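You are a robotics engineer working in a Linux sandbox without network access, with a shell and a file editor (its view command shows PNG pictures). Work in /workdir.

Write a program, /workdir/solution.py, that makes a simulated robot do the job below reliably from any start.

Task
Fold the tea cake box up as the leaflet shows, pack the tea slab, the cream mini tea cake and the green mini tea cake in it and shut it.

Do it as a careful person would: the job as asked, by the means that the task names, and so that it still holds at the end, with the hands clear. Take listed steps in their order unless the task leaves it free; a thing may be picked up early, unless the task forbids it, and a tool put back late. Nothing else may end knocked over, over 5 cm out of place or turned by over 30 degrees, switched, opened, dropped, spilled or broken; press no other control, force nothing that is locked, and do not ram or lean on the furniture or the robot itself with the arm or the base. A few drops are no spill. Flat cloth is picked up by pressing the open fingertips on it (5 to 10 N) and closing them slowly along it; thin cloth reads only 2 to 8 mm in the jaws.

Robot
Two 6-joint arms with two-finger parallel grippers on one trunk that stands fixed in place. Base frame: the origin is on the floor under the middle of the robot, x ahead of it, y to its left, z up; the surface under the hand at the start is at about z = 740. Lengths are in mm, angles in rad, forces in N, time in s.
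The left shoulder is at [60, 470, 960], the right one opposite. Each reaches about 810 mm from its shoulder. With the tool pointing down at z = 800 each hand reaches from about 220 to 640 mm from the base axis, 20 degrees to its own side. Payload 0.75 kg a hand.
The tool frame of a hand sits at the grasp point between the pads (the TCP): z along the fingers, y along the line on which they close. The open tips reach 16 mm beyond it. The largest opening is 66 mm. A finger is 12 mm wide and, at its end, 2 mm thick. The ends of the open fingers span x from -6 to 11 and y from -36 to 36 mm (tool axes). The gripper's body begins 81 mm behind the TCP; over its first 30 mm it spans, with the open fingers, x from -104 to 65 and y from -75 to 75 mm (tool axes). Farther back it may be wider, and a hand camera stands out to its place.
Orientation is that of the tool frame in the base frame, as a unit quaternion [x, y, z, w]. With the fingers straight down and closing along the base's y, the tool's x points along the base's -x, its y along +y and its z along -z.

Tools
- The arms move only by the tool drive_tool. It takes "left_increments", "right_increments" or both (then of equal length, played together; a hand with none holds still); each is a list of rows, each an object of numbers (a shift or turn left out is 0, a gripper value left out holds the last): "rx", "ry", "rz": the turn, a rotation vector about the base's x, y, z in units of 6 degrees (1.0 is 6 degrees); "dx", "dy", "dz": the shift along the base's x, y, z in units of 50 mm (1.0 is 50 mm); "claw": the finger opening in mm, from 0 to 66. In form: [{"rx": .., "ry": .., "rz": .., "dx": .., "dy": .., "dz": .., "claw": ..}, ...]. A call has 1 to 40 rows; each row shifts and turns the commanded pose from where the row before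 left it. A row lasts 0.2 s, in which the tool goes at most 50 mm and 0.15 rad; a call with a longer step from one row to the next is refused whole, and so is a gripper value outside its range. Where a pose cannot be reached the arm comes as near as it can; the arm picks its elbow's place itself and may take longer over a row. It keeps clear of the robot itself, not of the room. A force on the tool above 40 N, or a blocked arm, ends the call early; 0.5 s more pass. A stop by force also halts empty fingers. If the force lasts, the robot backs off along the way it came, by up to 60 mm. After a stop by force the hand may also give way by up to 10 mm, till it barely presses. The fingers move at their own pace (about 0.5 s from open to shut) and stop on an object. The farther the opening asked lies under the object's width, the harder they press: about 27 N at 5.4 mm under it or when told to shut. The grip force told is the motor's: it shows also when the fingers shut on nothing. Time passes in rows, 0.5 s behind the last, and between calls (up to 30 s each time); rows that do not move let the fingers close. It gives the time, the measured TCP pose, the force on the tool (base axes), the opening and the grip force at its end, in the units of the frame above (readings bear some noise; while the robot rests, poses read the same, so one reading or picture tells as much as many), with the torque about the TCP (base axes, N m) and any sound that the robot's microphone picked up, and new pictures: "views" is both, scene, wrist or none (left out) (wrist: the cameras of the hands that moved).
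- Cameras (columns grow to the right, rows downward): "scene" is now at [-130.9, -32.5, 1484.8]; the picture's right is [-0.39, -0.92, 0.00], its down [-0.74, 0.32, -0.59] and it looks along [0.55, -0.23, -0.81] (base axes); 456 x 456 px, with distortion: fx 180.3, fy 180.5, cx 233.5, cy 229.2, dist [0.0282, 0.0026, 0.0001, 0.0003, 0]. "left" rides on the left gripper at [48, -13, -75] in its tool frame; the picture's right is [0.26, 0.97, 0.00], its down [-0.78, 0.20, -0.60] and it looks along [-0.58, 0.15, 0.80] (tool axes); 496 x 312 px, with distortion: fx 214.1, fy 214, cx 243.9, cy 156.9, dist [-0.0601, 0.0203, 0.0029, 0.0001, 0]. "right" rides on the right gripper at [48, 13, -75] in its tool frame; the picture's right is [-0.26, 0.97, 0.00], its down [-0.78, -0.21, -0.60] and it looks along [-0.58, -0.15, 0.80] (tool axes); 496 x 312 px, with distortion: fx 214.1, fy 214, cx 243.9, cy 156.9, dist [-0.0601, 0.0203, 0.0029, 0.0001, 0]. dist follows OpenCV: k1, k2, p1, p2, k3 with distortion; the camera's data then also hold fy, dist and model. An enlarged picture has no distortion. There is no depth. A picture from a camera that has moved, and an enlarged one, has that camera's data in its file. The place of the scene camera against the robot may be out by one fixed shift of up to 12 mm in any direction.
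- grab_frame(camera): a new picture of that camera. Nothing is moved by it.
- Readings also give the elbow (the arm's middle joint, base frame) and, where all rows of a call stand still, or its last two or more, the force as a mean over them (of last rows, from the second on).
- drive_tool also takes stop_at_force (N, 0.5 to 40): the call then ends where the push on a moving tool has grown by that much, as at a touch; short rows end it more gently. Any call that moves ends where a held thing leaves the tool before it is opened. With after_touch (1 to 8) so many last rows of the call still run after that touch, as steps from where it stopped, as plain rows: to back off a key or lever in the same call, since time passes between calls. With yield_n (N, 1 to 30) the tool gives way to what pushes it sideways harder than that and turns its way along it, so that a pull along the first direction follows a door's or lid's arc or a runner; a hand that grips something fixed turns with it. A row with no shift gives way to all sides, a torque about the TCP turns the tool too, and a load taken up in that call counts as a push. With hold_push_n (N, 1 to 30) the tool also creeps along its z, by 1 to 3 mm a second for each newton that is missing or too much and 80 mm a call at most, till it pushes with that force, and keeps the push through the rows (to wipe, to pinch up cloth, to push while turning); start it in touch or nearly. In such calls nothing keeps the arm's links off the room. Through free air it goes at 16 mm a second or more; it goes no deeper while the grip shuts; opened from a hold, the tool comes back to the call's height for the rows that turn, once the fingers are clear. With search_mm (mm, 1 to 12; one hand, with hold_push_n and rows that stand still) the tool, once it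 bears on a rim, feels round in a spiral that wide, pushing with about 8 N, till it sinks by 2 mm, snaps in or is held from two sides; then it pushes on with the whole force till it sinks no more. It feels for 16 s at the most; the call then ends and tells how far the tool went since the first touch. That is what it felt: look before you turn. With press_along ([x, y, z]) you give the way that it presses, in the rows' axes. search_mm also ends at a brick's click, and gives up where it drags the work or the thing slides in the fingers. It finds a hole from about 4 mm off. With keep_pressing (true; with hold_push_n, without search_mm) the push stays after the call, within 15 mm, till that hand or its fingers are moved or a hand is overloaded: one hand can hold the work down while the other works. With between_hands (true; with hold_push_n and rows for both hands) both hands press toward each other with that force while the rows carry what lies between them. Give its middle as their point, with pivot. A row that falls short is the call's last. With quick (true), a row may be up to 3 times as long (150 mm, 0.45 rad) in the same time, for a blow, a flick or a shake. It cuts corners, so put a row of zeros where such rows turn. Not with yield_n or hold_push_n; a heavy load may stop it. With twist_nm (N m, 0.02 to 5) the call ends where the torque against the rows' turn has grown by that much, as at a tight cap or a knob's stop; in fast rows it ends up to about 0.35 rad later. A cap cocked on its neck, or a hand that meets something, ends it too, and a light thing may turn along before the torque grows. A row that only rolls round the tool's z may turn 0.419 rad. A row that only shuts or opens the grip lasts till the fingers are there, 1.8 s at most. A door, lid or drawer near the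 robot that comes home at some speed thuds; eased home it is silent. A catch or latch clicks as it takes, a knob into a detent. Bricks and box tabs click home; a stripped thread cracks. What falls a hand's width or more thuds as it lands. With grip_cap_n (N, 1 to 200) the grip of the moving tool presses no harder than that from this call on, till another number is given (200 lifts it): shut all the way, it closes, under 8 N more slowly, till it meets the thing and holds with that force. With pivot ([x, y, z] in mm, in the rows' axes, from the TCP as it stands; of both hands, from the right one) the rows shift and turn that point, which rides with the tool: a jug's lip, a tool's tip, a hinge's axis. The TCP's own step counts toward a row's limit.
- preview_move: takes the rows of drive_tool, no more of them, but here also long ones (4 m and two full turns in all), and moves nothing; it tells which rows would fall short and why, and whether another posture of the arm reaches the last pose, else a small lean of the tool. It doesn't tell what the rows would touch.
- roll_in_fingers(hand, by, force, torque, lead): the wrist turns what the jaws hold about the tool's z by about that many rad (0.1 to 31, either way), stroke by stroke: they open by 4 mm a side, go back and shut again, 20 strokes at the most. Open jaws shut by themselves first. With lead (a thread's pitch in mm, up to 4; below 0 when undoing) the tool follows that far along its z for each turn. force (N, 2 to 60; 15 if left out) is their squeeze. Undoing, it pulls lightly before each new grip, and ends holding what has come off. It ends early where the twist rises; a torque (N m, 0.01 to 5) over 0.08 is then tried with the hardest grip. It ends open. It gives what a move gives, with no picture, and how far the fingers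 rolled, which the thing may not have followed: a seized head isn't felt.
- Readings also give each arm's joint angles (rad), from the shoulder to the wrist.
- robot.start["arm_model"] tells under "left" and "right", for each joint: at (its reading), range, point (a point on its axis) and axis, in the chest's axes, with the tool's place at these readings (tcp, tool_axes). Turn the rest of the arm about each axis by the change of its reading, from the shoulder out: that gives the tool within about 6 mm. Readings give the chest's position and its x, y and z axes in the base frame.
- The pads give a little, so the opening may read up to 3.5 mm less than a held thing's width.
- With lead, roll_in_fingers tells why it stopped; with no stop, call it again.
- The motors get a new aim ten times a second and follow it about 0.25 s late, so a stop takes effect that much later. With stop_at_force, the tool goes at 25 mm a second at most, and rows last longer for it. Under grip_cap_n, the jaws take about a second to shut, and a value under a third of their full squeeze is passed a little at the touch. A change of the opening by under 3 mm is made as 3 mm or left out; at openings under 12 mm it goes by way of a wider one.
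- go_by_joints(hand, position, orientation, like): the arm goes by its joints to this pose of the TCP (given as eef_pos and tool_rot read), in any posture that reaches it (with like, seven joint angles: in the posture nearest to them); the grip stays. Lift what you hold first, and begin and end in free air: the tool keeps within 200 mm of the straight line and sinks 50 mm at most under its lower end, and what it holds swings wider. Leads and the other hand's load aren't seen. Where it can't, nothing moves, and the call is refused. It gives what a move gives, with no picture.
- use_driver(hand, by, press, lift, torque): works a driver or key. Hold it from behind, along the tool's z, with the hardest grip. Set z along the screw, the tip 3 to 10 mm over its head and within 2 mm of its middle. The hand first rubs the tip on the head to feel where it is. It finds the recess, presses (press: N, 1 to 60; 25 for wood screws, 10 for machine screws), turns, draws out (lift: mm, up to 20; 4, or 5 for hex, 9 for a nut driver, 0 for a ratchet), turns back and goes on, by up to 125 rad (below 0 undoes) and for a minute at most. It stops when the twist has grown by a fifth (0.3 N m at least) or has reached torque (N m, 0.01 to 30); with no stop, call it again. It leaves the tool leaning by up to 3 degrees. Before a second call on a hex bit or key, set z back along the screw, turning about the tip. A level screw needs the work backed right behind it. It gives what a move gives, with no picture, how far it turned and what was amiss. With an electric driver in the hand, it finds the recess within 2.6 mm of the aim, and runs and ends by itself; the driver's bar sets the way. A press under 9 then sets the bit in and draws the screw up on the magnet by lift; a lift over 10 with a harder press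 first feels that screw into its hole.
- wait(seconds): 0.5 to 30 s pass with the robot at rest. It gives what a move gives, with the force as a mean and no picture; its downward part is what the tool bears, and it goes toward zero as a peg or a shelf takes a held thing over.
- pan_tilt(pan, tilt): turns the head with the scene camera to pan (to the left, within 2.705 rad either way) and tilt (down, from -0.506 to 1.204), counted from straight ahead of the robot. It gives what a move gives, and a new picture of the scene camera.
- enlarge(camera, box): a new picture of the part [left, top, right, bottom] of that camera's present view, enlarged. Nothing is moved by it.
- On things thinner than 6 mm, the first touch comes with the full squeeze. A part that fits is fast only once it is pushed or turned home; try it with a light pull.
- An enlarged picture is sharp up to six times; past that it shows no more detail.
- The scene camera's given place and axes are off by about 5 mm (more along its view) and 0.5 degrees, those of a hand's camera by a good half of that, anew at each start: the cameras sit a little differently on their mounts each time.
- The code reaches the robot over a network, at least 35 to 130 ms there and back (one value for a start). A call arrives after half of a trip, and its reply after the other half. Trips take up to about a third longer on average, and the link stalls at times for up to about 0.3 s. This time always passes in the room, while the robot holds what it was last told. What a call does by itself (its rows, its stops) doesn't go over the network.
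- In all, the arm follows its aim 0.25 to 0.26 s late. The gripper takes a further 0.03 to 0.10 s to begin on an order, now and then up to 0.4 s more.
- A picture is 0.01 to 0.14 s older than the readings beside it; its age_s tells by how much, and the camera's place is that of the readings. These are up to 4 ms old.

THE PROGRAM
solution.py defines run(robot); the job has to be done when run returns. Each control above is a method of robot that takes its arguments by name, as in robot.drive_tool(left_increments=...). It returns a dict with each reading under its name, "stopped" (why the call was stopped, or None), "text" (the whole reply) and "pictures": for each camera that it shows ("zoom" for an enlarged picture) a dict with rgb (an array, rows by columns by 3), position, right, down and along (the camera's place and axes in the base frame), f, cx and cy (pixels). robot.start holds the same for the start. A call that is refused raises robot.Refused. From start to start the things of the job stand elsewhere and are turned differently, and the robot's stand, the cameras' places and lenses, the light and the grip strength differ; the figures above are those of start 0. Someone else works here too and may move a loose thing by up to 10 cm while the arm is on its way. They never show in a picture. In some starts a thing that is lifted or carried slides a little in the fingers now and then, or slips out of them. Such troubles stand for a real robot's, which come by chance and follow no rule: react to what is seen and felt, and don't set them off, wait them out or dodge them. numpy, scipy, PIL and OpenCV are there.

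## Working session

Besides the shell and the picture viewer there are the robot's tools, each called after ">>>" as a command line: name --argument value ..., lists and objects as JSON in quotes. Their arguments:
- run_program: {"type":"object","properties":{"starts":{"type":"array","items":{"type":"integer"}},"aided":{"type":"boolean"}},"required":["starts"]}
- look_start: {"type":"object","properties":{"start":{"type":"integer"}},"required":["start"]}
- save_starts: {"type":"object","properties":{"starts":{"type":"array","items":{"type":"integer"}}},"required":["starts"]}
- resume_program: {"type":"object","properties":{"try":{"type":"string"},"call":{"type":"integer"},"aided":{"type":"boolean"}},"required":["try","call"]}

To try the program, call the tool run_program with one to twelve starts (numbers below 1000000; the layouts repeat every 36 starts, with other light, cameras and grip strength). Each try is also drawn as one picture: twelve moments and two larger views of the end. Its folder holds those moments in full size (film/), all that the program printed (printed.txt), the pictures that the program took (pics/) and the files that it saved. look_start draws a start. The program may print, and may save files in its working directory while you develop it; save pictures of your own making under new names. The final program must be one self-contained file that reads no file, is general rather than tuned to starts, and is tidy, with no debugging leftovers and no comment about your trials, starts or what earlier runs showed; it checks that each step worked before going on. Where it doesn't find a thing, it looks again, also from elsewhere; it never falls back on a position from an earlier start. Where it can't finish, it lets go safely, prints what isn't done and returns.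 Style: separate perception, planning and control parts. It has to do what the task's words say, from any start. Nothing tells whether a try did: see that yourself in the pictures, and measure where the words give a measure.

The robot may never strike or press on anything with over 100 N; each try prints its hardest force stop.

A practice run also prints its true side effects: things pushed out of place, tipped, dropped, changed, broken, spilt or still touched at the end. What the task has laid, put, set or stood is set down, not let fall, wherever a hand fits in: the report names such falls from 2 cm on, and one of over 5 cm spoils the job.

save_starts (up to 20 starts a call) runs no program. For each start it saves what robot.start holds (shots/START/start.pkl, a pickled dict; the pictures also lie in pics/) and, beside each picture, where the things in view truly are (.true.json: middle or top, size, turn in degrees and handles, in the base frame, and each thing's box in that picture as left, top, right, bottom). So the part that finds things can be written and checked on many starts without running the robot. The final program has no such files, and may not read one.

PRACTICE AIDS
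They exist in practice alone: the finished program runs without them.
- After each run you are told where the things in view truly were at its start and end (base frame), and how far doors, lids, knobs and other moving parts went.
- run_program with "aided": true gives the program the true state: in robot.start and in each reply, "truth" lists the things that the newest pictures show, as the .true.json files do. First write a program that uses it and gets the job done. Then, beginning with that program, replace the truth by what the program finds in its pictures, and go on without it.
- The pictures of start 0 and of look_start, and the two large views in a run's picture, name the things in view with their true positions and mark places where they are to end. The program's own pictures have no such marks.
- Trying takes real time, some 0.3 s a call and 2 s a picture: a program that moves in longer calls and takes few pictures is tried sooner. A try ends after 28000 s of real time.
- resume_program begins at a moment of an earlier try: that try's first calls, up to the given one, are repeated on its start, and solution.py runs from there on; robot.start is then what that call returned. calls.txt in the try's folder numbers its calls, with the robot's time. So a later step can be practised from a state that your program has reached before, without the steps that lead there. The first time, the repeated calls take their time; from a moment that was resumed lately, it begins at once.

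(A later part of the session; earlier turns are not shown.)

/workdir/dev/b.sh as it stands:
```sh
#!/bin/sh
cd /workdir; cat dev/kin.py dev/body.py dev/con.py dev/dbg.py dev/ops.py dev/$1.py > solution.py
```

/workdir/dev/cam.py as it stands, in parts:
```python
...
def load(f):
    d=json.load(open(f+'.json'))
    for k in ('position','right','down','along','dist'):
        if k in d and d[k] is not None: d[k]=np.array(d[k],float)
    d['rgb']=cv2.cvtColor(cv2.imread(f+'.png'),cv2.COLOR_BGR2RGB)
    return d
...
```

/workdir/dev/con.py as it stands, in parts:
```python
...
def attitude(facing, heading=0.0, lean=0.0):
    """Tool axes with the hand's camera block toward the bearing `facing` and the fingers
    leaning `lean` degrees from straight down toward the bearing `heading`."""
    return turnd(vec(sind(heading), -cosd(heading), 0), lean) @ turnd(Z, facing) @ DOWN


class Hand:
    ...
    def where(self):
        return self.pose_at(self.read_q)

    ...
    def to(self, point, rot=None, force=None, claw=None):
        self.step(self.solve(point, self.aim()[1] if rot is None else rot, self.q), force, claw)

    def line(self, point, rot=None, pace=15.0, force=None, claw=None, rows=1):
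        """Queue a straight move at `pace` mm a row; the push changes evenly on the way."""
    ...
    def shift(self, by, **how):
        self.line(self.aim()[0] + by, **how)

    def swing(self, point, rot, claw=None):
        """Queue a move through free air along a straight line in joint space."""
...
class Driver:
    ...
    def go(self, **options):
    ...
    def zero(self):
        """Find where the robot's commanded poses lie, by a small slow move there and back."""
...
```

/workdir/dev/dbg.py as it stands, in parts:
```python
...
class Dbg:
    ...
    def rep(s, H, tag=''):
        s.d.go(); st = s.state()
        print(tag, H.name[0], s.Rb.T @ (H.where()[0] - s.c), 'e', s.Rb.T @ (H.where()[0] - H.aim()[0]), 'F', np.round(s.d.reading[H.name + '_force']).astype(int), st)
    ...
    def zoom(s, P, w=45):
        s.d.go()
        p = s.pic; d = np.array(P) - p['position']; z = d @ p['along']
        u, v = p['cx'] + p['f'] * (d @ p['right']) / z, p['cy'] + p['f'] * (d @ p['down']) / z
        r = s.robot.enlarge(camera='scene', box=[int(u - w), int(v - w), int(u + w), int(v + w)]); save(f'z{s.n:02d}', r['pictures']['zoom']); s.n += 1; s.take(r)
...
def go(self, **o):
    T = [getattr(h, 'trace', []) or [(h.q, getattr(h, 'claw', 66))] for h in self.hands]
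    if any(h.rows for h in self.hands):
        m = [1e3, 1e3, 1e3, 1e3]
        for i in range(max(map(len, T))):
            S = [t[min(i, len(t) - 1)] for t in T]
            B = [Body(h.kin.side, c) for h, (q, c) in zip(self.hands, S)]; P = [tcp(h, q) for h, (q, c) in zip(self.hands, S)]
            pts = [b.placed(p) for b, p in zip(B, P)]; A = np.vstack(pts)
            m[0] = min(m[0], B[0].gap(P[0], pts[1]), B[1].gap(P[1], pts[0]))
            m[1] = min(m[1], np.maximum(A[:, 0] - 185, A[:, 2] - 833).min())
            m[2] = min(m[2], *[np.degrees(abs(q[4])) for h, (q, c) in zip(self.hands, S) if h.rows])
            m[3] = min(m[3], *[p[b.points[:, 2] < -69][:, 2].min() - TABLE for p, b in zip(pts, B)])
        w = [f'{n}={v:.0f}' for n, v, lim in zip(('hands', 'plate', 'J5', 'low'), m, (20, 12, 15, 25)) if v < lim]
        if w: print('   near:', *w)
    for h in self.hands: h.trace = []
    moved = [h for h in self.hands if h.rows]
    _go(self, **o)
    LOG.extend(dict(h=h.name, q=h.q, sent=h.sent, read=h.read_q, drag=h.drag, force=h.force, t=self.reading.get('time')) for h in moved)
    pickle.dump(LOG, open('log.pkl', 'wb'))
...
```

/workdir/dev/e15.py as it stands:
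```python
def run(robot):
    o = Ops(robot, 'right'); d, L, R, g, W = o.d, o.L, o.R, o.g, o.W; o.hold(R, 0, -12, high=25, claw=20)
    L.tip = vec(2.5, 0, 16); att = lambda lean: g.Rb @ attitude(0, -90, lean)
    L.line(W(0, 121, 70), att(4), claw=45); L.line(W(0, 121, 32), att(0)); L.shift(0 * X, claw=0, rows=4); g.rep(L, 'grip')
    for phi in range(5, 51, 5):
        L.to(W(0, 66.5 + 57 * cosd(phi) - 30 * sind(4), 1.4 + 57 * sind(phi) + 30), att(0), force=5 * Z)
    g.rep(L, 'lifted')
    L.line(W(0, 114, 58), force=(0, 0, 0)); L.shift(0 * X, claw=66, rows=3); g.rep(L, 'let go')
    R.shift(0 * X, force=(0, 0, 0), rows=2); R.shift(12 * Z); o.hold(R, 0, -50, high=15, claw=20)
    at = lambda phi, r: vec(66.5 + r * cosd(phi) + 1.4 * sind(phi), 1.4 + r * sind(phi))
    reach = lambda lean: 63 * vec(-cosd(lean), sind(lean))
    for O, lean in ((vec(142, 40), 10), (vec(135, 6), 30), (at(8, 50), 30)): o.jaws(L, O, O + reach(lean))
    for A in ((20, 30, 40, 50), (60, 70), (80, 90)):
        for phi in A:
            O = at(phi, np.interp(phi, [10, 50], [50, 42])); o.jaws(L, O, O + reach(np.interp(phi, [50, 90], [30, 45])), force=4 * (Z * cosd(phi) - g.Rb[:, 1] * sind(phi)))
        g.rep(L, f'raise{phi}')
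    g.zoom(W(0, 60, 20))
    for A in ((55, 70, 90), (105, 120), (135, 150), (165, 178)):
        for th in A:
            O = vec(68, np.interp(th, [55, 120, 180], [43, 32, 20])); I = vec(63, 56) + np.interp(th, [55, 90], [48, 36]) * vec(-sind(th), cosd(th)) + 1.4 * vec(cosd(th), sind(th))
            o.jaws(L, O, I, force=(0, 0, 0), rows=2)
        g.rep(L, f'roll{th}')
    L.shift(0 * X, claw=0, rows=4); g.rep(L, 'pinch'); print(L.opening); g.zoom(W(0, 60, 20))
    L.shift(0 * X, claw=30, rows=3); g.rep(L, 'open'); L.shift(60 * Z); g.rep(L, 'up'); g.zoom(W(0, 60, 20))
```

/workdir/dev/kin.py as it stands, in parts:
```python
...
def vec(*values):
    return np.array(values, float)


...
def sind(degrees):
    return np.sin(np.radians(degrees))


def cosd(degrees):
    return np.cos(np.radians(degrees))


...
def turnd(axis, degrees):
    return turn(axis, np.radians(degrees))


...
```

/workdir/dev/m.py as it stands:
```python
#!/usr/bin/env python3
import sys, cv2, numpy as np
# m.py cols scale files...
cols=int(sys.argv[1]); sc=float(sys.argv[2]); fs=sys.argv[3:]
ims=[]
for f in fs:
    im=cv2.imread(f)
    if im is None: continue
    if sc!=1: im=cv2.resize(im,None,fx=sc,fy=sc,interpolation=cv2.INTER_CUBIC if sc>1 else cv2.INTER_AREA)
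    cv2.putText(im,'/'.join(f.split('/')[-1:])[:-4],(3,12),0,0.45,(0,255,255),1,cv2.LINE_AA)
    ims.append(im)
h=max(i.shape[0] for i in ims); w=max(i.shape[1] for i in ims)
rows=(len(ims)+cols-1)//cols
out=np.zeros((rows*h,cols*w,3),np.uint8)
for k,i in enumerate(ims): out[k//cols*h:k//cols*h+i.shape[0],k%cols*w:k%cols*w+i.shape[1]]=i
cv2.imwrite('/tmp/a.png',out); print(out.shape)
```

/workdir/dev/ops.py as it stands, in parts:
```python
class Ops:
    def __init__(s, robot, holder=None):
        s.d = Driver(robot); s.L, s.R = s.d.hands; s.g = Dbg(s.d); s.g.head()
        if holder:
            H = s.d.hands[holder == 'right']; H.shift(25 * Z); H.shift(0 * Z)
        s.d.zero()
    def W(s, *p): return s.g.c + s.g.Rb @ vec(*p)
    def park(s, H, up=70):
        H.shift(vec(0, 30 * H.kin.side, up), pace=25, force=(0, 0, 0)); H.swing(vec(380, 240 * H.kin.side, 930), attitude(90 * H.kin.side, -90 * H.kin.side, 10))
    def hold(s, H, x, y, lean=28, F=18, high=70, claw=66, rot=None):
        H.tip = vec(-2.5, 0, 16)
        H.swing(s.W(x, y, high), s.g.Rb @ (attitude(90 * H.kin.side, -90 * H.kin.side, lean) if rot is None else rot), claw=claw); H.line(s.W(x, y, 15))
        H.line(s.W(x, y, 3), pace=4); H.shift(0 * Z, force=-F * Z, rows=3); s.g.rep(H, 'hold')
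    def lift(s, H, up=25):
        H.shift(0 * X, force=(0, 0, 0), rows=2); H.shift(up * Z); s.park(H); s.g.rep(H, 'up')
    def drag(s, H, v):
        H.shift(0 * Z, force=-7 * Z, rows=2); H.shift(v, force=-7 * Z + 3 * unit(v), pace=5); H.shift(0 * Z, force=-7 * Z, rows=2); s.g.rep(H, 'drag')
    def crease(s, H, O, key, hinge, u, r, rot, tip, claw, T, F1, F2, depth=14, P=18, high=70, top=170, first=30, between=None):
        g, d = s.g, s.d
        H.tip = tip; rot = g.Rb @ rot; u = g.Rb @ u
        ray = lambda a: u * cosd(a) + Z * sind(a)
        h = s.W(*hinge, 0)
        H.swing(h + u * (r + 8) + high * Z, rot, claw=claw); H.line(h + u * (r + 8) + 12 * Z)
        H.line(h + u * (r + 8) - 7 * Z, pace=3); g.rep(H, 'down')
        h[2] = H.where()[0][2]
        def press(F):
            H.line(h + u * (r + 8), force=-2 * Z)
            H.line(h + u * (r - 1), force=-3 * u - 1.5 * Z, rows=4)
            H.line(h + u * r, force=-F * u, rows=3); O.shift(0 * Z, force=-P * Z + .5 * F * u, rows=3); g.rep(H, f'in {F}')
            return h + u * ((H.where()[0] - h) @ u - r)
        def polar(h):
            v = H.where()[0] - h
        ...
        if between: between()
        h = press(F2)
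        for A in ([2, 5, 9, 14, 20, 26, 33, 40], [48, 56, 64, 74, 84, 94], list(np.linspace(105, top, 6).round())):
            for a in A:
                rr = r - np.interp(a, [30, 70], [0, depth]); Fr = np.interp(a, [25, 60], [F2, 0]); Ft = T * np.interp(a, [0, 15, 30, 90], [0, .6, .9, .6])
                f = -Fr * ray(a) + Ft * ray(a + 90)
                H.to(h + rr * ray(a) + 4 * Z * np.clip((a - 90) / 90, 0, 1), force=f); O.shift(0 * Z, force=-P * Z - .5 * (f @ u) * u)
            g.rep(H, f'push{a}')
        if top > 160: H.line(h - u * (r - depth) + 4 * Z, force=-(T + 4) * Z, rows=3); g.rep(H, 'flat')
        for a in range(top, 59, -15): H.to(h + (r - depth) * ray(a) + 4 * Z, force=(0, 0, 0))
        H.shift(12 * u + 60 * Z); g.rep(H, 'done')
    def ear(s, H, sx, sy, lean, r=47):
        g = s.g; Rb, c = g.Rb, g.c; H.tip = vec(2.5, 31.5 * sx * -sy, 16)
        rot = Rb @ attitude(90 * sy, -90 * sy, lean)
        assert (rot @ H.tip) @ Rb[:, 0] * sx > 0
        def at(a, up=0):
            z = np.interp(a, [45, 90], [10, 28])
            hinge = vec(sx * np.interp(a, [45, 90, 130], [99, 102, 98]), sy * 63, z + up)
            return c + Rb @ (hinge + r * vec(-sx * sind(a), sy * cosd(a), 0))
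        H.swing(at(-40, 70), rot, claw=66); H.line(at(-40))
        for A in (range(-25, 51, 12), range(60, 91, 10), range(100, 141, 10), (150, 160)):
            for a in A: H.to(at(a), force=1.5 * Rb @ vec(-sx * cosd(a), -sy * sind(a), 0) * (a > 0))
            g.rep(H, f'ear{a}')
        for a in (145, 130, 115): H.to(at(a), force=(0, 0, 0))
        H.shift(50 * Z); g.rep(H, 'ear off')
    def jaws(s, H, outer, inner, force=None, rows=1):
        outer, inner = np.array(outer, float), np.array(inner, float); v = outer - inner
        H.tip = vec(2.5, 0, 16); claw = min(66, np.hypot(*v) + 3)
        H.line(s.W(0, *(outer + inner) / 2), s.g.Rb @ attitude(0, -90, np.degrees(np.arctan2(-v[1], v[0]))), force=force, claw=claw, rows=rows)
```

```bash
cd /workdir && head -14 runs/023_start5/printed.txt; python3 dev/m.py 2 1 runs/023_start5/z00.png runs/023_start5/z01.png
```

```text
zero left [  1.1 -12.   -7.7 -15.3  -1.3  16.6]
zero right [-8.4 27.4 25.5  2.9 -4.3 -3.3]
hold r [  4.2 -15.8   3. ] e [-6.6  1.6 -0. ] F [-3 -8 32] inn=84.3 Fbe=78.7 FS=57.9 NS=61.5 top=9.6 Nfe=82.5 Ffe=78.7 box=(351, 71, 2.0, 0)
grip l [  0.7 124.1  31.3] e [ 0.7  3.1 -0.7] F [-3  6  5] inn=84.9 top=7.8
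lifted l [  1.  105.2  73.9] e [ 1.   4.1 -1.2] F [-1  3 -7] inn=34.5 fw=49.4 top=6.6
let go l [ -0.5 113.5  57.3] e [-0.5 -0.5 -0.7] F [ 1 -3  2] inn=64.0 fw=20.6 top=7.2
hold r [  0.6 -26.    3.1] e [-7.2  2.2  0.1] F [ -8 -10  34] fw=19.3 box=(344, 49, 2.0, 0)
raise50 l [ 0.6 65.7 52. ] e [ 0.6 -1.6  2.7] F [ 0  5 -4] fw=54.3
raise70 l [ 0.3 56.8 61.2] e [ 0.3 -0.4  1.2] F [ 4  0 -3] inn=64.7 fw=67.9 Ffe=83.1
raise90 l [-0.1 45.4 66.3] e [-0.1 -0.3  0.6] F [1 3 3] inn=63.2 FS=59.9 NS=62.5 fw=86.2 Nfe=101.7 Ffe=103.1
roll90 l [ 2.8 43.1 54.5] e [ 2.8 -4.4  7.3] F [-4  3  6] FS=65.2 NS=67.4 fw=97.3 Nfe=119.7 Ffe=121.5 Nbe=81.3
   near: hands=17
roll120 l [ 6.3 40.7 56.1] e [ 6.3 -8.8 20.5] F [-7 10 20] inn=59.2 FS=69.1 NS=70.9 fw=101.1 top=12.8 Nfe=129.2 Ffe=131.3
   near: hands=-7
(456, 912, 3)
```

View /tmp/a.png

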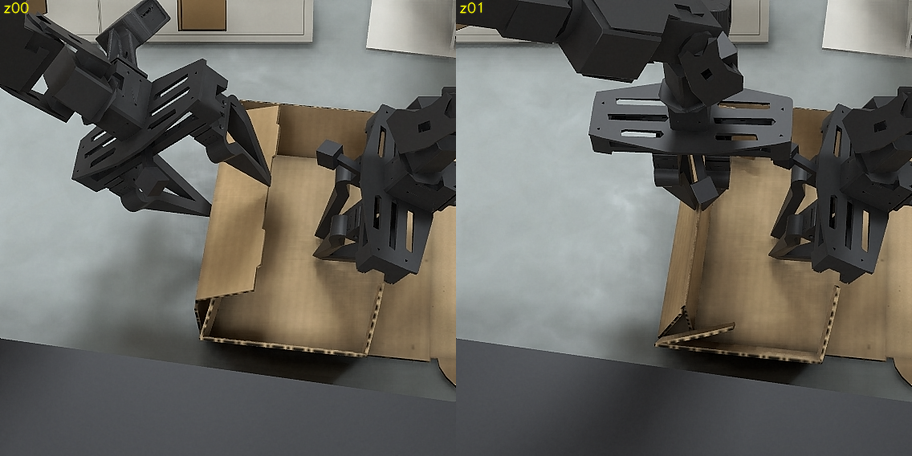

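```bash
cd /workdir
python3 - <<'EOF'
s=open('dev/ops.py').read()
s=s.replace("force=-(T + 4) * Z, rows=3); g.rep(H, 'flat')","force=-15 * Z, rows=4); g.rep(H, 'flat')")
s=s.replace("H.line(h + u * (r + 8) - 7 * Z, pace=3); g.rep(H, 'down')","H.line(h + u * (r + 8) - 3 * Z, pace=3); H.shift(0 * Z, force=-4 * Z, rows=2); g.rep(H, 'down')")
s=s.replace("def ear(s, H, sx, sy, lean, r=47):","def ear(s, H, sx, sy, lean, r=47, nudge=False):")
s=s.replace("np.interp(a, [45, 90, 130], [99, 102, 98])","np.interp(a, [45, 90, 130], [98, 99, 95])")
s=s.replace("H.swing(at(-40, 70), rot, claw=66); H.line(at(-40))","H.swing(at(-80, 70), rot, claw=66); H.line(at(-80)); g.rep(H, 'ear in')")
s=s.replace("range(-25, 51, 12), range(60","range(-65, 51, 12), range(60")
s=s.replace("""        H.shift(50 * Z); g.rep(H, 'ear off')
""","""        H.shift(45 * Z)
        if nudge:
            p = lambda x, z: c + Rb @ vec(sx * x, sy * 15, z)
            H.line(p(125, 72)); H.line(p(125, 32)); H.line(p(96, 32), pace=6, force=-sx * Rb[:, 0]); g.rep(H, 'nudged'); H.line(p(115, 36), force=(0, 0, 0)); H.shift(40 * Z)
        g.rep(H, 'ear off')
""")
open('dev/ops.py','w').write(s)
EOF
cat > dev/e16.py <<'EOF'
def run(robot):
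    o = Ops(robot); d, L, R, g, W = o.d, o.L, o.R, o.g, o.W
    o.park(L, 0); o.park(R, 0); d.go()
    o.hold(L, 0, 20, F=7); o.drag(L, vec(38, -42, 0)); L.shift(0 * Z, force=-18 * Z, rows=2)
    o.crease(R, L, 'NS', (-96.5, -35), -X, 50.5, turnd(Y, -10) @ attitude(-90, 90, 24), vec(-2.5, -31.5, 16), 66, 4.5, 10, 6)
    o.park(R); d.go(); o.drag(L, -66 * X); o.lift(L)
    o.hold(R, 0, -20)
    o.crease(L, R, 'FS', (96.5, 35), X, 50.5, turnd(Y, 10) @ attitude(90, -90, 24), vec(-2.5, -31.5, 16), 66, 4.5, 10, 6)
    o.park(L); d.go(); o.lift(R, 60)
    o.hold(L, 0, 95, F=12)
    o.ear(R, 1, -1, 25); o.ear(R, -1, -1, 0); o.park(R); d.go(); o.lift(L, 60)
    o.hold(R, 0, -110, F=12)
    o.ear(L, 1, 1, 15, nudge=True); o.ear(L, -1, 1, 0, nudge=True); o.park(L); d.go(); o.lift(R, 60)
    g.zoom(W(0, 0, 20))
EOF
sh dev/b.sh e16 && python3 dev/dry.py 5 2>&1 | grep -v polar | tail
```

```text
zero left [0. 0. 0. 0. 0. 0.]
zero right [ 0.  0.  0.  0. -0.  0.]
off; in 6; push40; push94; push170.0; flat; done; up; hold; ear in; ear43; ear90; ear140; ear160; ear off;    near: plate=4
ear in;    near: plate=7
ear43; ear90; ear140; ear160; ear off; up; hold; ear in; ear43; ear90; ear140; ear160; nudged; ear off;    near: plate=8
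ear in;    near: plate=8
ear43; ear90; ear140; ear160; nudged; ear off; up; 
calls 75 time 196.0
```

```bash
cd /workdir && sed -i 's/z = np.interp(a, \[45, 90\], \[10, 28\])/z = np.interp(a, [45, 90], [17, 28])/' dev/ops.py && sh dev/b.sh e16
```

```text
(no output)
```

>>> run_program --starts '[5]' --aided true

```text
start 5: the program ran to its end; ended at 175 s after 65 calls; force stops 0; side effects: none; picture: runs/024_start5/film.png
truly, at the start (base frame, mm): tea cake box middle [394.0, 104.0, 741.0], turned 177.0 degrees; tea slab middle [381.0, -268.0, 750.0], turned 155.0 degrees; tea cake box inside top [393.0, 102.0, 743.0], turned 177.0 degrees; mini tea cake middle [490.0, -294.0, 750.0], turned -36.0 degrees; mini tea cake middle [350.0, -437.0, 750.0], turned 154.0 degrees; tea cake box back wall middle [389.0, 12.0, 741.0], turned to -0.0 degrees (shut 90.0, open 0.0); tea cake box right back ear middle [268.0, 19.0, 741.0], turned to 0.0 degrees (shut 90.0, open 0.0); tea cake box right side middle [272.0, 110.0, 741.0], turned to 0.0 degrees (shut 90.0, open 0.0); tea cake box lid middle [385.0, -74.0, 741.0], turned to -0.0 degrees (shut 90.0, open 0.0); tea cake box right lid wing middle [274.0, -71.0, 741.0], turned to 0.0 degrees (shut 90.0, open 0.0); tea cake box front wall middle [398.0, 196.0, 741.0], turned to -0.0 degrees (shut 90.0, open 0.0); tea cake box right front ear middle [277.0, 202.0, 741.0], turned to -0.0 degrees (shut 90.0, open 0.0); tea cake box left back ear middle [510.0, 7.0, 741.0], turned to 0.0 degrees (shut 90.0, open 0.0); tea cake box left side middle [515.0, 98.0, 741.0], turned to 0.0 degrees (shut 90.0, open 0.0); tea cake box wall top middle [400.0, 224.0, 741.0], turned to -0.0 degrees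 (shut 90.0, open 0.0); tea cake box left lid wing middle [495.0, -83.0, 741.0], turned to 0.0 degrees (shut 90.0, open 0.0)
truly, at the end (base frame, mm): tea cake box middle [369.0, 51.0, 742.0], turned -173.0 degrees; tea slab middle [384.0, -276.0, 750.0], turned 159.0 degrees; tea cake box inside top [369.0, 50.0, 743.0], turned -173.0 degrees; mini tea cake middle [490.0, -294.0, 750.0], turned -36.0 degrees; mini tea cake middle [350.0, -437.0, 750.0], turned 154.0 degrees; tea cake box left front ear middle [433.0, 128.0, 772.0], turned to 80.8 degrees (shut 90.0, open 0.0); tea cake box lid flap middle [402.0, -207.0, 742.0], turned to 0.0 degrees (shut 90.0, open 0.0); tea cake box inner wall middle [350.0, 198.0, 742.0], turned to -0.0 degrees (shut 90.0, open 0.0); tea cake box wall top middle [353.0, 171.0, 742.0], turned to 0.4 degrees (shut 90.0, open 0.0); tea cake box front wall middle [357.0, 142.0, 742.0], turned to -0.0 degrees (shut 90.0, open 0.0); tea cake box lid middle [392.0, -125.0, 742.0], turned to 0.1 degrees (shut 90.0, open 0.0); tea cake box right lid wing middle [283.0, -142.0, 742.0], turned to 0.1 degrees (shut 90.0, open 0.0); tea cake box right front ear middle [291.0, 107.0, 770.0], turned to 86.0 degrees (shut 90.0, open 0.0); tea cake box left side middle [469.0, 65.0, 766.0], turned to 78.7 degrees (shut 90.0, open 0.0); leaflet middle [647.0, 286.0, 873.0], turned -81.0 degrees; tea cake box left lid wing middle [502.0, -114.0, 742.0], turned to 0.3 degrees (shut 90.0, open 0.0)
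truly, parts that move: tea cake box back wall turns from 90 (shut) to 0 (open) degrees: -0 at the start, -0.3 to 3.5 on the way, -0 at the end; tea cake box right back ear turns from 90 (shut) to 0 (open) degrees: 0 at the start, -57.3 to 170.8 on the way, 87 at the end; tea cake box right side turns from 90 (shut) to 0 (open) degrees: 0 at the start, 0 to 155.8 on the way, 83.2 at the end; tea cake box lid turns from 90 (shut) to 0 (open) degrees: -0 at the start, -0.2 to 0.3 on the way, 0.1 at the end; tea cake box right lid wing turns from 90 (shut) to 0 (open) degrees: 0 at the start, 0 to 0.1 on the way, 0.1 at the end; tea cake box front wall turns from 90 (shut) to 0 (open) degrees: -0 at the start, -0.4 to 0.2 on the way, -0 at the end; tea cake box right front ear turns from 90 (shut) to 0 (open) degrees: -0 at the start, -57.3 to 164.6 on the way, 86 at the end; tea cake box left back ear turns from 90 (shut) to 0 (open) degrees: 0 at the start, -25 to 157.5 on the way, 79.9 at the end
=146.2 Ffe=-25.0
done l [119.8  30.1  95.1] e [ 0.9  0.4 -1.3] F [-1  0 -3] Fbe=-11.2 FS=78.1 Ffe=-11.2
up r [ -10.8 -300.4  190.8] e [ 0.2 -2.2  0.8] F [6 2 1] 
hold l [ 1.1 95.4  2.5] e [ 2.  -0.7 -0.5] F [-3  5 19] box=(366, 57, 5.0, 0)
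ear in r [145.4 -69.8  21.4] e [1.1 0.4 4.4] F [0 0 2] box=(366, 56, 5.0, 0)
ear43 r [ 63.2 -93.8  17.5] e [-2.8  2.6  0.5] F [ 6  5 -3] Fbe=56.7 FS=82.8
ear90 r [ 49.  -58.7  30.4] e [-3.1  3.3  2.4] F [-6 -7  2] Fbe=103.5 FS=76.4
ear140 r [ 67.9 -25.5  31.7] e [3.  0.5 3.7] F [-5 -6  2] Fbe=142.6 FS=69.2
ear160 r [ 81.5 -17.7  32.7] e [2.5 0.1 4.7] F [-8 -6  2] Fbe=157.5 FS=68.3
ear off r [ 55.  -42.8  73.4] e [ 1.  -0.7  0.4] F [-1  0 -3] Fbe=81.0
ear in r [-144.9  -69.3   19.9] e [-0.6  1.9  2.9] F [0 0 2] 
ear43 r [-65.2 -95.1  19.6] e [0.8 2.3 2.6] F [-5 -7  1] Nbe=57.0 NS=89.5 Fbe=80.1
ear90 r [-53.9 -59.   31.9] e [-1.9  4.   3.9] F [-4 -9  2] Nbe=115.1 NS=87.4 FS=69.0
ear140 r [-68.8 -22.3  32. ] e [-4.1  4.7  4. ] F [-4 -9  2] Nbe=155.8 NS=86.4
ear160 r [-85.1 -13.8  30. ] e [-6.2  5.1  2. ] F [ 6 11  0] Nbe=170.8 NS=81.4
ear off r [-52.8 -43.9  72.7] e [ 1.1 -0.7 -0.3] F [ 0  0 -3] Nbe=87.4
up l [ 31.6 182.  190.9] e [ 1.6 -0.1  0.9] F [-1  0 -2] 
hold r [  -1.8 -108.7    3.4] e [-1.7  2.3  0.4] F [-5 -5 15] box=(366, 57, 5.0, 0)
ear in l [145.7  70.   20. ] e [ 1.4 -1.2  3. ] F [2 0 2] 
ear43 l [66.5 96.5 17.2] e [ 0.6 -0.8  0.2] F [ 6 -3 -3] FS=83.9 Ffe=49.6
ear90 l [51.6 61.5 29. ] e [-0.4 -1.5  1. ] F [-4  6  2] FS=76.8 Ffe=101.7
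ear140 l [69.6 26.3 30.3] e [ 4.8 -0.7  2.3] F [-4  5  1] FS=69.8 Ffe=144.6
ear160 l [82.5 18.3 30.4] e [ 3.6 -0.5  2.4] F [-5  4  1] FS=64.4 Ffe=157.5
nudged l [97.3 13.3 31.7] e [ 1.3 -1.7 -0.3] F [ 8 -6 -2] FS=89.7 Ffe=80.9
ear off l [117.2  15.2  75.5] e [ 2.2  0.2 -0.5] F [-1  1 -4] FS=78.8
   near: plate=1
ear in l [-143.    67.7   18.1] e [ 1.3 -3.4  1.1] F [ 2 -1  2] 
   near: plate=4
ear43 l [-65.8  94.3  18.1] e [ 0.1 -3.1  1.1] F [-5  4  2] NS=92.0 Nfe=58.8
ear90 l [-55.9  76.4  26.6] e [-3.5  8.3 -1.4] F [-10  17   6] bw=3.5 Nfe=94.0 box=(368, 53, 6.0, 4)
ear140 l [-69.1  33.8  29.3] e [-3.1 -2.8  1.3] F [-3  6  3] bw=-0.0 NS=82.6 Nfe=156.3 box=(369, 50, 7.0, 0)
ear160 l [-83.6  27.3  29.4] e [-3.3 -1.6  1.4] F [-3  5  2] NS=71.3 Nfe=164.6
nudged l [-94.9  24.6  34.4] e [ 2.6 -1.   2.4] F [-5  6  2] NS=89.0 Nfe=86.0
ear off l [-115.9   25.6   76.1] e [ 0.6 -0.7  0.1] F [ 0  1 -3] NS=83.2
up r [ -24.  -290.2  191.1] e [ 0.6 -0.1  1.1] F [ 6  3 -1] box=(369, 51, 7.0, 0)
```

```bash
cd /workdir && grep -v -e near: -e polar runs/024_start5/printed.txt | sed -n 3,36p; tail -2 runs/024_start5/calls.txt
```

```text
hold l [ 2.7 19.8  2.4] e [ 2.7 -1.2 -0.6] F [0 1 8] box=(394, 103, -3.0, 0)
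drag l [10.1 19.4  2.1] e [ 1.4  1.2 -0.9] F [-5  6  9] box=(424, 64, -1.0, 0)
down r [-157.7  -35.8    0.3] e [-2.7 -0.8  3.3] F [-3 -8 14] 
in 10 r [-142.2  -36.5    0.6] e [ 4.8 -1.5  0.3] F [-9  0  1] 
arc r [-138.8  -34.5   22.2] e [-1.8 -1.8 -3.4] F [-16  -4  -1] NS=25.8 box=(425, 64, 0.0, 0)
off r [-156.4  -32.8    0.9] e [ 0.2 -0.5  0.5] F [1 1 2] NS=7.6
in 6 r [-142.5  -34.7    0.8] e [ 6.  -2.3  0.5] F [-4 -1  1] 
push40 r [-125.4  -33.7   31.9] e [ 2.6 -0.9  1.4] F [-6 -2 -2] NS=50.6
push94 r [-91.2 -31.2  39.8] e [-1.8  2.3  2.9] F [-7 -6  3] NS=96.1
push170.0 r [-64.5 -26.4  23.8] e [-8.5  7.7 13.6] F [-10 -12  19] Nbe=-17.1 NS=143.7 Nfe=-17.1
flat r [-60.1 -27.4  17.1] e [-5.2  7.6 12.8] F [-5 -5 23] Nbe=-57.3 NS=155.8 Nfe=-57.3 box=(425, 64, -1.0, 0)
done r [-118.6  -33.7   96.3] e [ 0.8 -0.7 -1.1] F [ 0 -1 -4] Nbe=-35.3 NS=82.2 Nfe=-35.3 box=(425, 64, 0.0, 0)
drag l [ 0.5 25.1  2.3] e [-0.8  0.2 -0.7] F [ 3 -3  3] Nbe=-34.6 NS=81.5 Nfe=-33.1 box=(367, 57, 3.0, 0)
up l [ 22.9 180.  191.2] e [ 0.4 -2.   1.2] F [ 0  0 -4] 
hold r [ -0.3 -19.    3.3] e [-0.3  1.   0.3] F [ 1  0 19] 
down l [156.3  35.4  -0.7] e [1.3 0.4 2.3] F [-8  6 10] 
in 10 l [143.2  34.5   2.9] e [-2.8  0.4  3.6] F [5 6 0] FS=3.7 box=(368, 58, 3.0, 0)
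arc l [136.8  33.6  26.2] e [-3.7  4.6  1.6] F [15  0 -1] FS=32.0 box=(365, 58, 5.0, 0)
off l [160.   26.8   1. ] e [ 2.  -1.6  1.7] F [-8  5  3] FS=10.6
in 6 l [141.8  23.6   0.4] e [-8.2 -5.1  1.1] F [0 3 1] 
push40 l [122.8  24.7  31.4] e [-4.7 -4.7  1.8] F [11 -5 -2] FS=54.2
push94 l [87.2 28.4 38. ] e [-1.8 -2.4  2.1] F [ 9 -5 -1] FS=102.8
push170.0 l [69.7 29.1 23.1] e [14.1 -2.9 13.9] F [ 5  0 14] Fbe=-8.4 FS=139.5 Ffe=-8.5
flat l [69.  28.9 18.9] e [13.9 -3.1 15.5] F [ 4  1 24] Fbe=-25.0 FS=146.2 Ffe=-25.0
done l [119.8  30.1  95.1] e [ 0.9  0.4 -1.3] F [-1  0 -3] Fbe=-11.2 FS=78.1 Ffe=-11.2
up r [ -10.8 -300.4  190.8] e [ 0.2 -2.2  0.8] F [6 2 1] 
hold l [ 1.1 95.4  2.5] e [ 2.  -0.7 -0.5] F [-3  5 19] box=(366, 57, 5.0, 0)
ear in r [145.4 -69.8  21.4] e [1.1 0.4 4.4] F [0 0 2] box=(366, 56, 5.0, 0)
ear43 r [ 63.2 -93.8  17.5] e [-2.8  2.6  0.5] F [ 6  5 -3] Fbe=56.7 FS=82.8
ear90 r [ 49.  -58.7  30.4] e [-3.1  3.3  2.4] F [-6 -7  2] Fbe=103.5 FS=76.4
ear140 r [ 67.9 -25.5  31.7] e [3.  0.5 3.7] F [-5 -6  2] Fbe=142.6 FS=69.2
ear160 r [ 81.5 -17.7  32.7] e [2.5 0.1 4.7] F [-8 -6  2] Fbe=157.5 FS=68.3
ear off r [ 55.  -42.8  73.4] e [ 1.  -0.7  0.4] F [-1  0 -3] Fbe=81.0
ear in r [-144.9  -69.3   19.9] e [-0.6  1.9  2.9] F [0 0 2] 
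64 174.5 s drive_tool
65 174.6 s enlarge
```

```bash
cd /workdir
cat >> dev/ops.py <<'EOF'
    def double(s):
        d, L, R, g, W = s.d, s.L, s.R, s.g, s.W
        s.hold(R, 5, 82, rot=attitude(-90, 75, 34), claw=0, high=110)
        def between():
            R.shift(0 * X, force=(0, 0, 0), rows=2); R.shift(vec(0, -10, 20)); s.hold(R, 0, -12, high=25, claw=20)
        s.crease(L, R, 'inn', (0, 121), Y, 51, attitude(0, -90, 20), vec(2.5, 12.5, 16), 28, 6, 11, 5, first=40, between=between)
        L.tip = vec(2.5, 0, 16); att = lambda lean: g.Rb @ attitude(0, -90, lean)
        L.line(W(0, 123, 70), att(4), claw=45); L.line(W(0, 123, 32), att(0)); L.shift(0 * X, claw=0, rows=4); g.rep(L, 'grip')
        for phi in range(5, 46, 5): L.to(W(0, 66.5 + 57 * cosd(phi) - 2, 31.4 + 57 * sind(phi)), force=5 * Z)
        g.rep(L, 'lifted')
        L.line(W(0, 114, 54), force=(0, 0, 0)); L.shift(0 * X, claw=66, rows=3); g.rep(L, 'let go')
        R.shift(0 * X, force=(0, 0, 0), rows=2); R.shift(12 * Z); s.hold(R, 0, -50, high=15, claw=20)
    def roll(s):
        d, L, R, g, W = s.d, s.L, s.R, s.g, s.W
        at = lambda phi, r: vec(66.5 + r * cosd(phi) + 1.4 * sind(phi), 1.4 + r * sind(phi))
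        reach = lambda lean: 63 * vec(-cosd(lean), sind(lean))
        for O, lean in ((vec(142, 40), 10), (vec(135, 6), 30), (at(8, 50), 30)): s.jaws(L, O, O + reach(lean))
        for A in ((20, 30, 40, 50, 60, 70), (80, 89)):
            for phi in A:
                O = at(phi, np.interp(phi, [10, 50], [50, 44])); s.jaws(L, O, O + reach(np.interp(phi, [50, 90], [30, 48])), force=3 * (Z * cosd(phi) - g.Rb[:, 1] * sind(phi)))
            g.rep(L, f'raise{phi}')
        for A in ((55, 70, 90), (105, 120), (135, 150), (165, 178)):
            for th in A:
                O = vec(68.5, np.interp(th, [55, 120, 180], [45, 32, 20])); I = vec(63, 56) + np.interp(th, [55, 90], [46, 36]) * vec(-sind(th), cosd(th)) + 1.4 * vec(cosd(th), sind(th))
                s.jaws(L, O, I, force=(0, 0, 0), rows=2)
            g.rep(L, f'roll{th}')
        L.shift(0 * X, claw=0, rows=4); g.rep(L, 'pinch'); print(L.opening); g.zoom(W(0, 60, 20))
        L.shift(0 * X, claw=30, rows=3); g.rep(L, 'open'); L.shift(60 * Z); g.rep(L, 'up')
EOF
cat > dev/e17.py <<'EOF'
def run(robot):
    o = Ops(robot); d, L, R, g, W = o.d, o.L, o.R, o.g, o.W
    o.double(); o.roll(); o.park(L); d.go(); o.lift(R, 70); g.zoom(W(0, 0, 20))
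EOF
sh dev/b.sh e17 && python3 dev/dry.py 5 369 51 7 -p 2>&1 | grep -v polar | tail
```

```text
zero left [ 0.  0.  0. -0.  0.  0.]
zero right [ 0.  0.  0. -0.  0.  0.]
off; hold; in 5; push40; push94; push170.0; flat; done; grip; lifted; let go; hold; raise70; raise89; roll90; roll120;    near: hands=12
roll150;    near: hands=9
roll178;    near: hands=17
pinch; 0.0
   near: hands=17
open; up; up; 
calls 29 time 73.6
```

>>> resume_program --try "024_start5" --call 64 --aided true

```text
start 5: the program ran to its end; ended at 254 s after 32 calls; force stops 0; side effects: none; picture: runs/025_start5/film.png
truly, at the start (base frame, mm): tea cake box middle [394.0, 104.0, 741.0], turned 177.0 degrees; tea slab middle [381.0, -268.0, 750.0], turned 155.0 degrees; tea cake box inside top [393.0, 102.0, 743.0], turned 177.0 degrees; mini tea cake middle [490.0, -294.0, 750.0], turned -36.0 degrees; mini tea cake middle [350.0, -437.0, 750.0], turned 154.0 degrees; tea cake box back wall middle [389.0, 12.0, 741.0], turned to -0.0 degrees (shut 90.0, open 0.0); tea cake box right back ear middle [268.0, 19.0, 741.0], turned to 0.0 degrees (shut 90.0, open 0.0); tea cake box right side middle [272.0, 110.0, 741.0], turned to 0.0 degrees (shut 90.0, open 0.0); tea cake box lid middle [385.0, -74.0, 741.0], turned to -0.0 degrees (shut 90.0, open 0.0); tea cake box right lid wing middle [274.0, -71.0, 741.0], turned to 0.0 degrees (shut 90.0, open 0.0); tea cake box front wall middle [398.0, 196.0, 741.0], turned to -0.0 degrees (shut 90.0, open 0.0); tea cake box right front ear middle [277.0, 202.0, 741.0], turned to -0.0 degrees (shut 90.0, open 0.0); tea cake box left back ear middle [510.0, 7.0, 741.0], turned to 0.0 degrees (shut 90.0, open 0.0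); tea cake box left side middle [515.0, 98.0, 741.0], turned to 0.0 degrees (shut 90.0, open 0.0); tea cake box wall top middle [400.0, 224.0, 741.0], turned to -0.0 degrees (shut 90.0, open 0.0); tea cake box left lid wing middle [495.0, -83.0, 741.0], turned to 0.0 degrees (shut 90.0, open 0.0)
truly, at the end (base frame, mm): tea cake box middle [370.0, 53.0, 741.0], turned -173.0 degrees; tea slab middle [384.0, -276.0, 750.0], turned 159.0 degrees; tea cake box inside top [371.0, 52.0, 743.0], turned -173.0 degrees; mini tea cake middle [490.0, -294.0, 750.0], turned -36.0 degrees; mini tea cake middle [350.0, -437.0, 750.0], turned 154.0 degrees; tea cake box inner wall middle [360.0, 134.0, 800.0], turned to 85.0 degrees (shut 90.0, open 0.0); tea cake box wall top middle [358.0, 152.0, 783.0], turned to 9.9 degrees (shut 90.0, open 0.0); tea cake box lid flap middle [404.0, -205.0, 742.0], turned to 0.0 degrees (shut 90.0, open 0.0); tea cake box left front ear middle [434.0, 130.0, 772.0], turned to 81.0 degrees (shut 90.0, open 0.0); tea cake box front wall middle [360.0, 135.0, 761.0], turned to 50.9 degrees (shut 90.0, open 0.0); tea cake box lid middle [393.0, -124.0, 742.0], turned to -0.2 degrees (shut 90.0, open 0.0); tea cake box right front ear middle [292.0, 109.0, 770.0], turned to 86.1 degrees (shut 90.0, open 0.0); tea cake box right lid wing middle [284.0, -141.0, 742.0], turned to 0.1 degrees (shut 90.0, open 0.0); tea cake box left lid wing middle [503.0, -112.0, 742.0], turned to 0.2 degrees (shut 90.0, open 0.0); tea cake box left side middle [471.0, 66.0, 766.0], turned to 78.8 degrees (shut 90.0, open 0.0); tea cake box back wall middle [382.0, -38.0, 742.0], turned to 0.1 degrees (shut 90.0, open 0.0)
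truly, parts that move: tea cake box back wall turns from 90 (shut) to 0 (open) degrees: -0 at the start, -0.3 to 3.5 on the way, 0.1 at the end; tea cake box right back ear turns from 90 (shut) to 0 (open) degrees: 0 at the start, -57.3 to 170.8 on the way, 87 at the end; tea cake box right side turns from 90 (shut) to 0 (open) degrees: 0 at the start, 0 to 155.8 on the way, 83.2 at the end; tea cake box lid turns from 90 (shut) to 0 (open) degrees: -0 at the start, -0.3 to 0.3 on the way, -0.2 at the end; tea cake box right lid wing turns from 90 (shut) to 0 (open) degrees: 0 at the start, 0 to 0.1 on the way, 0.1 at the end; tea cake box front wall turns from 90 (shut) to 0 (open) degrees: -0 at the start, -0.4 to 90.9 on the way, 50.9 at the end; tea cake box right front ear turns from 90 (shut) to 0 (open) degrees: -0 at the start, -57.3 to 164.6 on the way, 86.1 at the end; tea cake box left back ear turns from 90 (shut) to 0 (open) degrees: 0 at the start, -25 to 157.5 on the way, 79.8 at the end
zero left [ -3.1 -13.7   5.2   0.1   2.9  -7.2]
zero right [-4.6 -9.9  9.4 -2.3  1.2  2.2]
hold r [ 1.7 82.9  3.4] e [-3.3  0.9  0.4] F [ 0 -1 17] Ffe=80.8 Nfe=86.0 FS=78.7 NS=83.2 Nbe=87.0 Fbe=79.9 box=(369, 51, 7.0, 0)
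down l [ -1.9 180.4   0.8] e [-1.9  0.4  3.8] F [-6  9 24] 
in 11 l [ -1.9 168.9   1.3] e [-1.9 -3.1  0.5] F [ 2  8 -1] 
arc l [ -1.1 151.4  40.3] e [-1.1 -5.6  6.7] F [-7 16  9] inn=38.4 top=14.2
   polar [51.8 49.8]
off l [ -0.7 179.2   0.8] e [-0.7 -0.8  0. ] F [ 1 -1  5] inn=13.4 top=0.0
hold r [  0.1 -14.1   3.3] e [ 0.2 -1.1  0.3] F [-4 -4 21] box=(369, 52, 7.0, 0)
in 5 l [ -3.4 166.    1.1] e [-3.2 -5.1  0.3] F [2 0 0] inn=16.0
push40 l [ -2.5 143.8  35.1] e [-1.2 -6.6  3.8] F [-1  5 -5] inn=37.0 top=8.2 fw=9.1 box=(370, 53, 7.0, 0)
push94 l [  0.7 116.1  36.6] e [ 1.9  4.6 -1.3] F [-5 12  2] inn=76.2 top=15.9 fw=12.7
push170.0 l [ 0.4 81.1  9.8] e [ 1.6  3.4 -0.9] F [-5  7  7] inn=154.7 top=19.3 fw=-0.0
flat l [ 0.5 80.   5.6] e [1.8 2.9 0.9] F [-5  9 22] top=25.5
done l [ -2.2 142.   99.5] e [-1.   0.3  1.2] F [-1  0 -3] inn=85.3 top=9.8
grip l [ -0.1 125.1  31.5] e [-0.1  2.1 -0.5] F [-5  8  4] inn=83.7 top=7.6
lifted l [  0.1 109.6  70.1] e [ 0.1  4.8 -1.6] F [-1  4 -8] inn=40.7 fw=43.0
let go l [ -0.6 115.6  51.9] e [-0.6  1.6 -2.1] F [ 0 -1  1] inn=66.5 fw=17.5
hold r [  0.5 -50.3   3.3] e [ 0.5 -0.3  0.3] F [ 2  1 21] 
raise70 l [ 0.4 58.3 62.8] e [ 0.4 -0.1  0.3] F [ 4  0 -4] Ffe=82.9 inn=67.2 top=8.4 fw=66.6 FS=77.4
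raise89 l [ 0.3 48.6 68.9] e [0.3 1.2 0.2] F [1 2 2] Ffe=87.5 fw=82.7 Nfe=88.3 FS=76.5
roll90 l [ 3.9 48.9 51.2] e [3.9 1.1 3.5] F [-4  6  4] Ffe=89.7 inn=80.0 top=6.3 fw=88.3 Nfe=89.3
roll120 l [ 6.4 49.7 46.3] e [ 6.4 -0.1 10.7] F [-6 10 12] Ffe=92.5 inn=91.7 top=8.4 fw=90.9 Nfe=94.5 FS=79.4
   near: hands=12
roll150 l [ 7.6 53.1 42. ] e [ 7.6 -3.1 16.2] F [-6 10 17] Ffe=90.7 inn=106.0 top=11.0 Nfe=91.0 FS=81.4
   near: hands=9
roll178 l [ 7.4 57.2 41.8] e [ 7.4 -7.2 21.6] F [ 1  1 14] inn=112.6 top=13.7 FS=82.8
   near: hands=17
pinch l [ 7.4 59.3 42. ] e [ 7.4 -5.1 21.7] F [-1  3 16] inn=116.5 top=16.6 FS=83.9 NS=84.0
21.0
   near: hands=17
open l [ 6.7 59.8 42. ] e [ 6.7 -4.6 21.7] F [ 1 -1  1] Ffe=89.3 inn=113.6 top=14.2 fw=88.4 Nfe=89.4
up l [ 2.1 64.9 81.8] e [2.1 0.5 1.6] F [-1  0 -3] Ffe=81.1 inn=85.2 top=9.9 fw=51.0 Nfe=86.1 FS=78.8 NS=83.2
up r [ -25.9 -291.2  188.6] e [-0.1  0.9 -1.4] F [ 5  4 -1]
```

```bash
cd /workdir && cat > dev/b.sh <<'EOF'
#!/bin/sh
# b.sh eN [RUN CALL]: build solution.py; with RUN CALL the controller state of that moment is embedded (for resume)
cd /workdir; cat dev/kin.py dev/body.py dev/con.py dev/dbg.py dev/ops.py dev/$1.py > solution.py
python3 - "$2" "$3" >> solution.py <<'E2'
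import sys, pickle, glob
if not sys.argv[1]: print('RESUME = None'); sys.exit()
d=glob.glob(f'runs/{sys.argv[1]}_*')[0]
t=[float(l.split()[1]) for l in open(d+'/calls.txt') if l.split()[0]==sys.argv[2]][0]
st={e['h']:{k:list(map(float,e[k])) for k in ('q','sent','drag','force','tip') if k in e} for e in pickle.load(open(d+'/log.pkl','rb')) if e['t']<=t+.06}
print('RESUME =',st)
E2
EOF
python3 - <<'EOF'
s=open('dev/dbg.py').read()
s=s.replace("force=h.force, t=self.reading.get('time')) for h in moved)","force=h.force, tip=h.tip, t=self.reading.get('time')) for h in self.hands)")
open('dev/dbg.py','w').write(s)
s=open('dev/ops.py').read()
a=s.index("        if holder:"); b=s.index("    def W(")
s=s[:a]+'''        if RESUME:
            for H in s.d.hands:
                for k, v in RESUME[H.name].items(): setattr(H, k, np.array(v))
        else: s.d.zero()
'''+s[b:]
a=s.index("        for A in ((55, 70, 90)")
s=s[:a]+'''    def tuck(s):
        d, L, R, g, W = s.d, s.L, s.R, s.g, s.W
        root = vec(64.5, 57); r = 42
        def pose(th, F):
            O = vec(68.5, np.interp(th, [55, 120, 180], [45, 30, 17])); I = root + np.interp(th, [55, 90], [46, r]) * vec(-sind(th), cosd(th)) + 1.4 * vec(cosd(th), sind(th))
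            s.jaws(L, O, I, force=-F * Z, rows=2)
        def inner():
            p, rot = L.where(); p = g.Rb.T @ (p - rot[:, 1] * (L.opening / 2 - 1.5) * np.sign(rot[:, 1] @ g.Rb[:, 1]) - g.c); v = p[1:] - root
            return np.hypot(*v), np.degrees(np.arctan2(-v[0], v[1]))
        for th in (55, 70, 90): pose(th, (th > 80) * 4)
        g.rep(L, 'roll90'); F = 6
        for k in range(12):
            rr, th = inner(); print('   r, th', round(rr), round(th), 'open', L.opening, 'F', F)
            if th > 165: break
            pose(min(178, th + 12), F); g.rep(L, 'roll')
            if inner()[1] < th + 7: F = min(F + 4, 20)
        L.shift(0 * X, claw=0, rows=4, force=-5 * Z); g.rep(L, 'pinch'); print(L.opening); g.zoom(W(0, 60, 20))
        L.shift(0 * X, claw=30, rows=3, force=0 * Z); g.rep(L, 'open'); L.shift(60 * Z); g.rep(L, 'up')
'''
open('dev/ops.py','w').write(s)
EOF
cat > dev/e18.py <<'EOF'
def run(robot):
    o = Ops(robot); d, L, R, g, W = o.d, o.L, o.R, o.g, o.W
    o.tuck(); o.park(L); d.go(); o.lift(R, 70); g.zoom(W(0, 0, 20))
EOF
tail -16 runs/025_start5/calls.txt | tr '\n' ';'
```

```text
81 223.9 s drive_tool;82 225.9 s drive_tool;83 229.4 s drive_tool;84 232.9 s drive_tool;85 233.9 s drive_tool;86 235.9 s drive_tool;87 237.3 s drive_tool;88 238.7 s drive_tool;89 240.2 s drive_tool;90 241.6 s drive_tool;91 241.7 s enlarge;92 243.8 s drive_tool;93 245.4 s drive_tool;94 249.6 s drive_tool;95 254.2 s drive_tool;96 254.3 s enlarge;
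```

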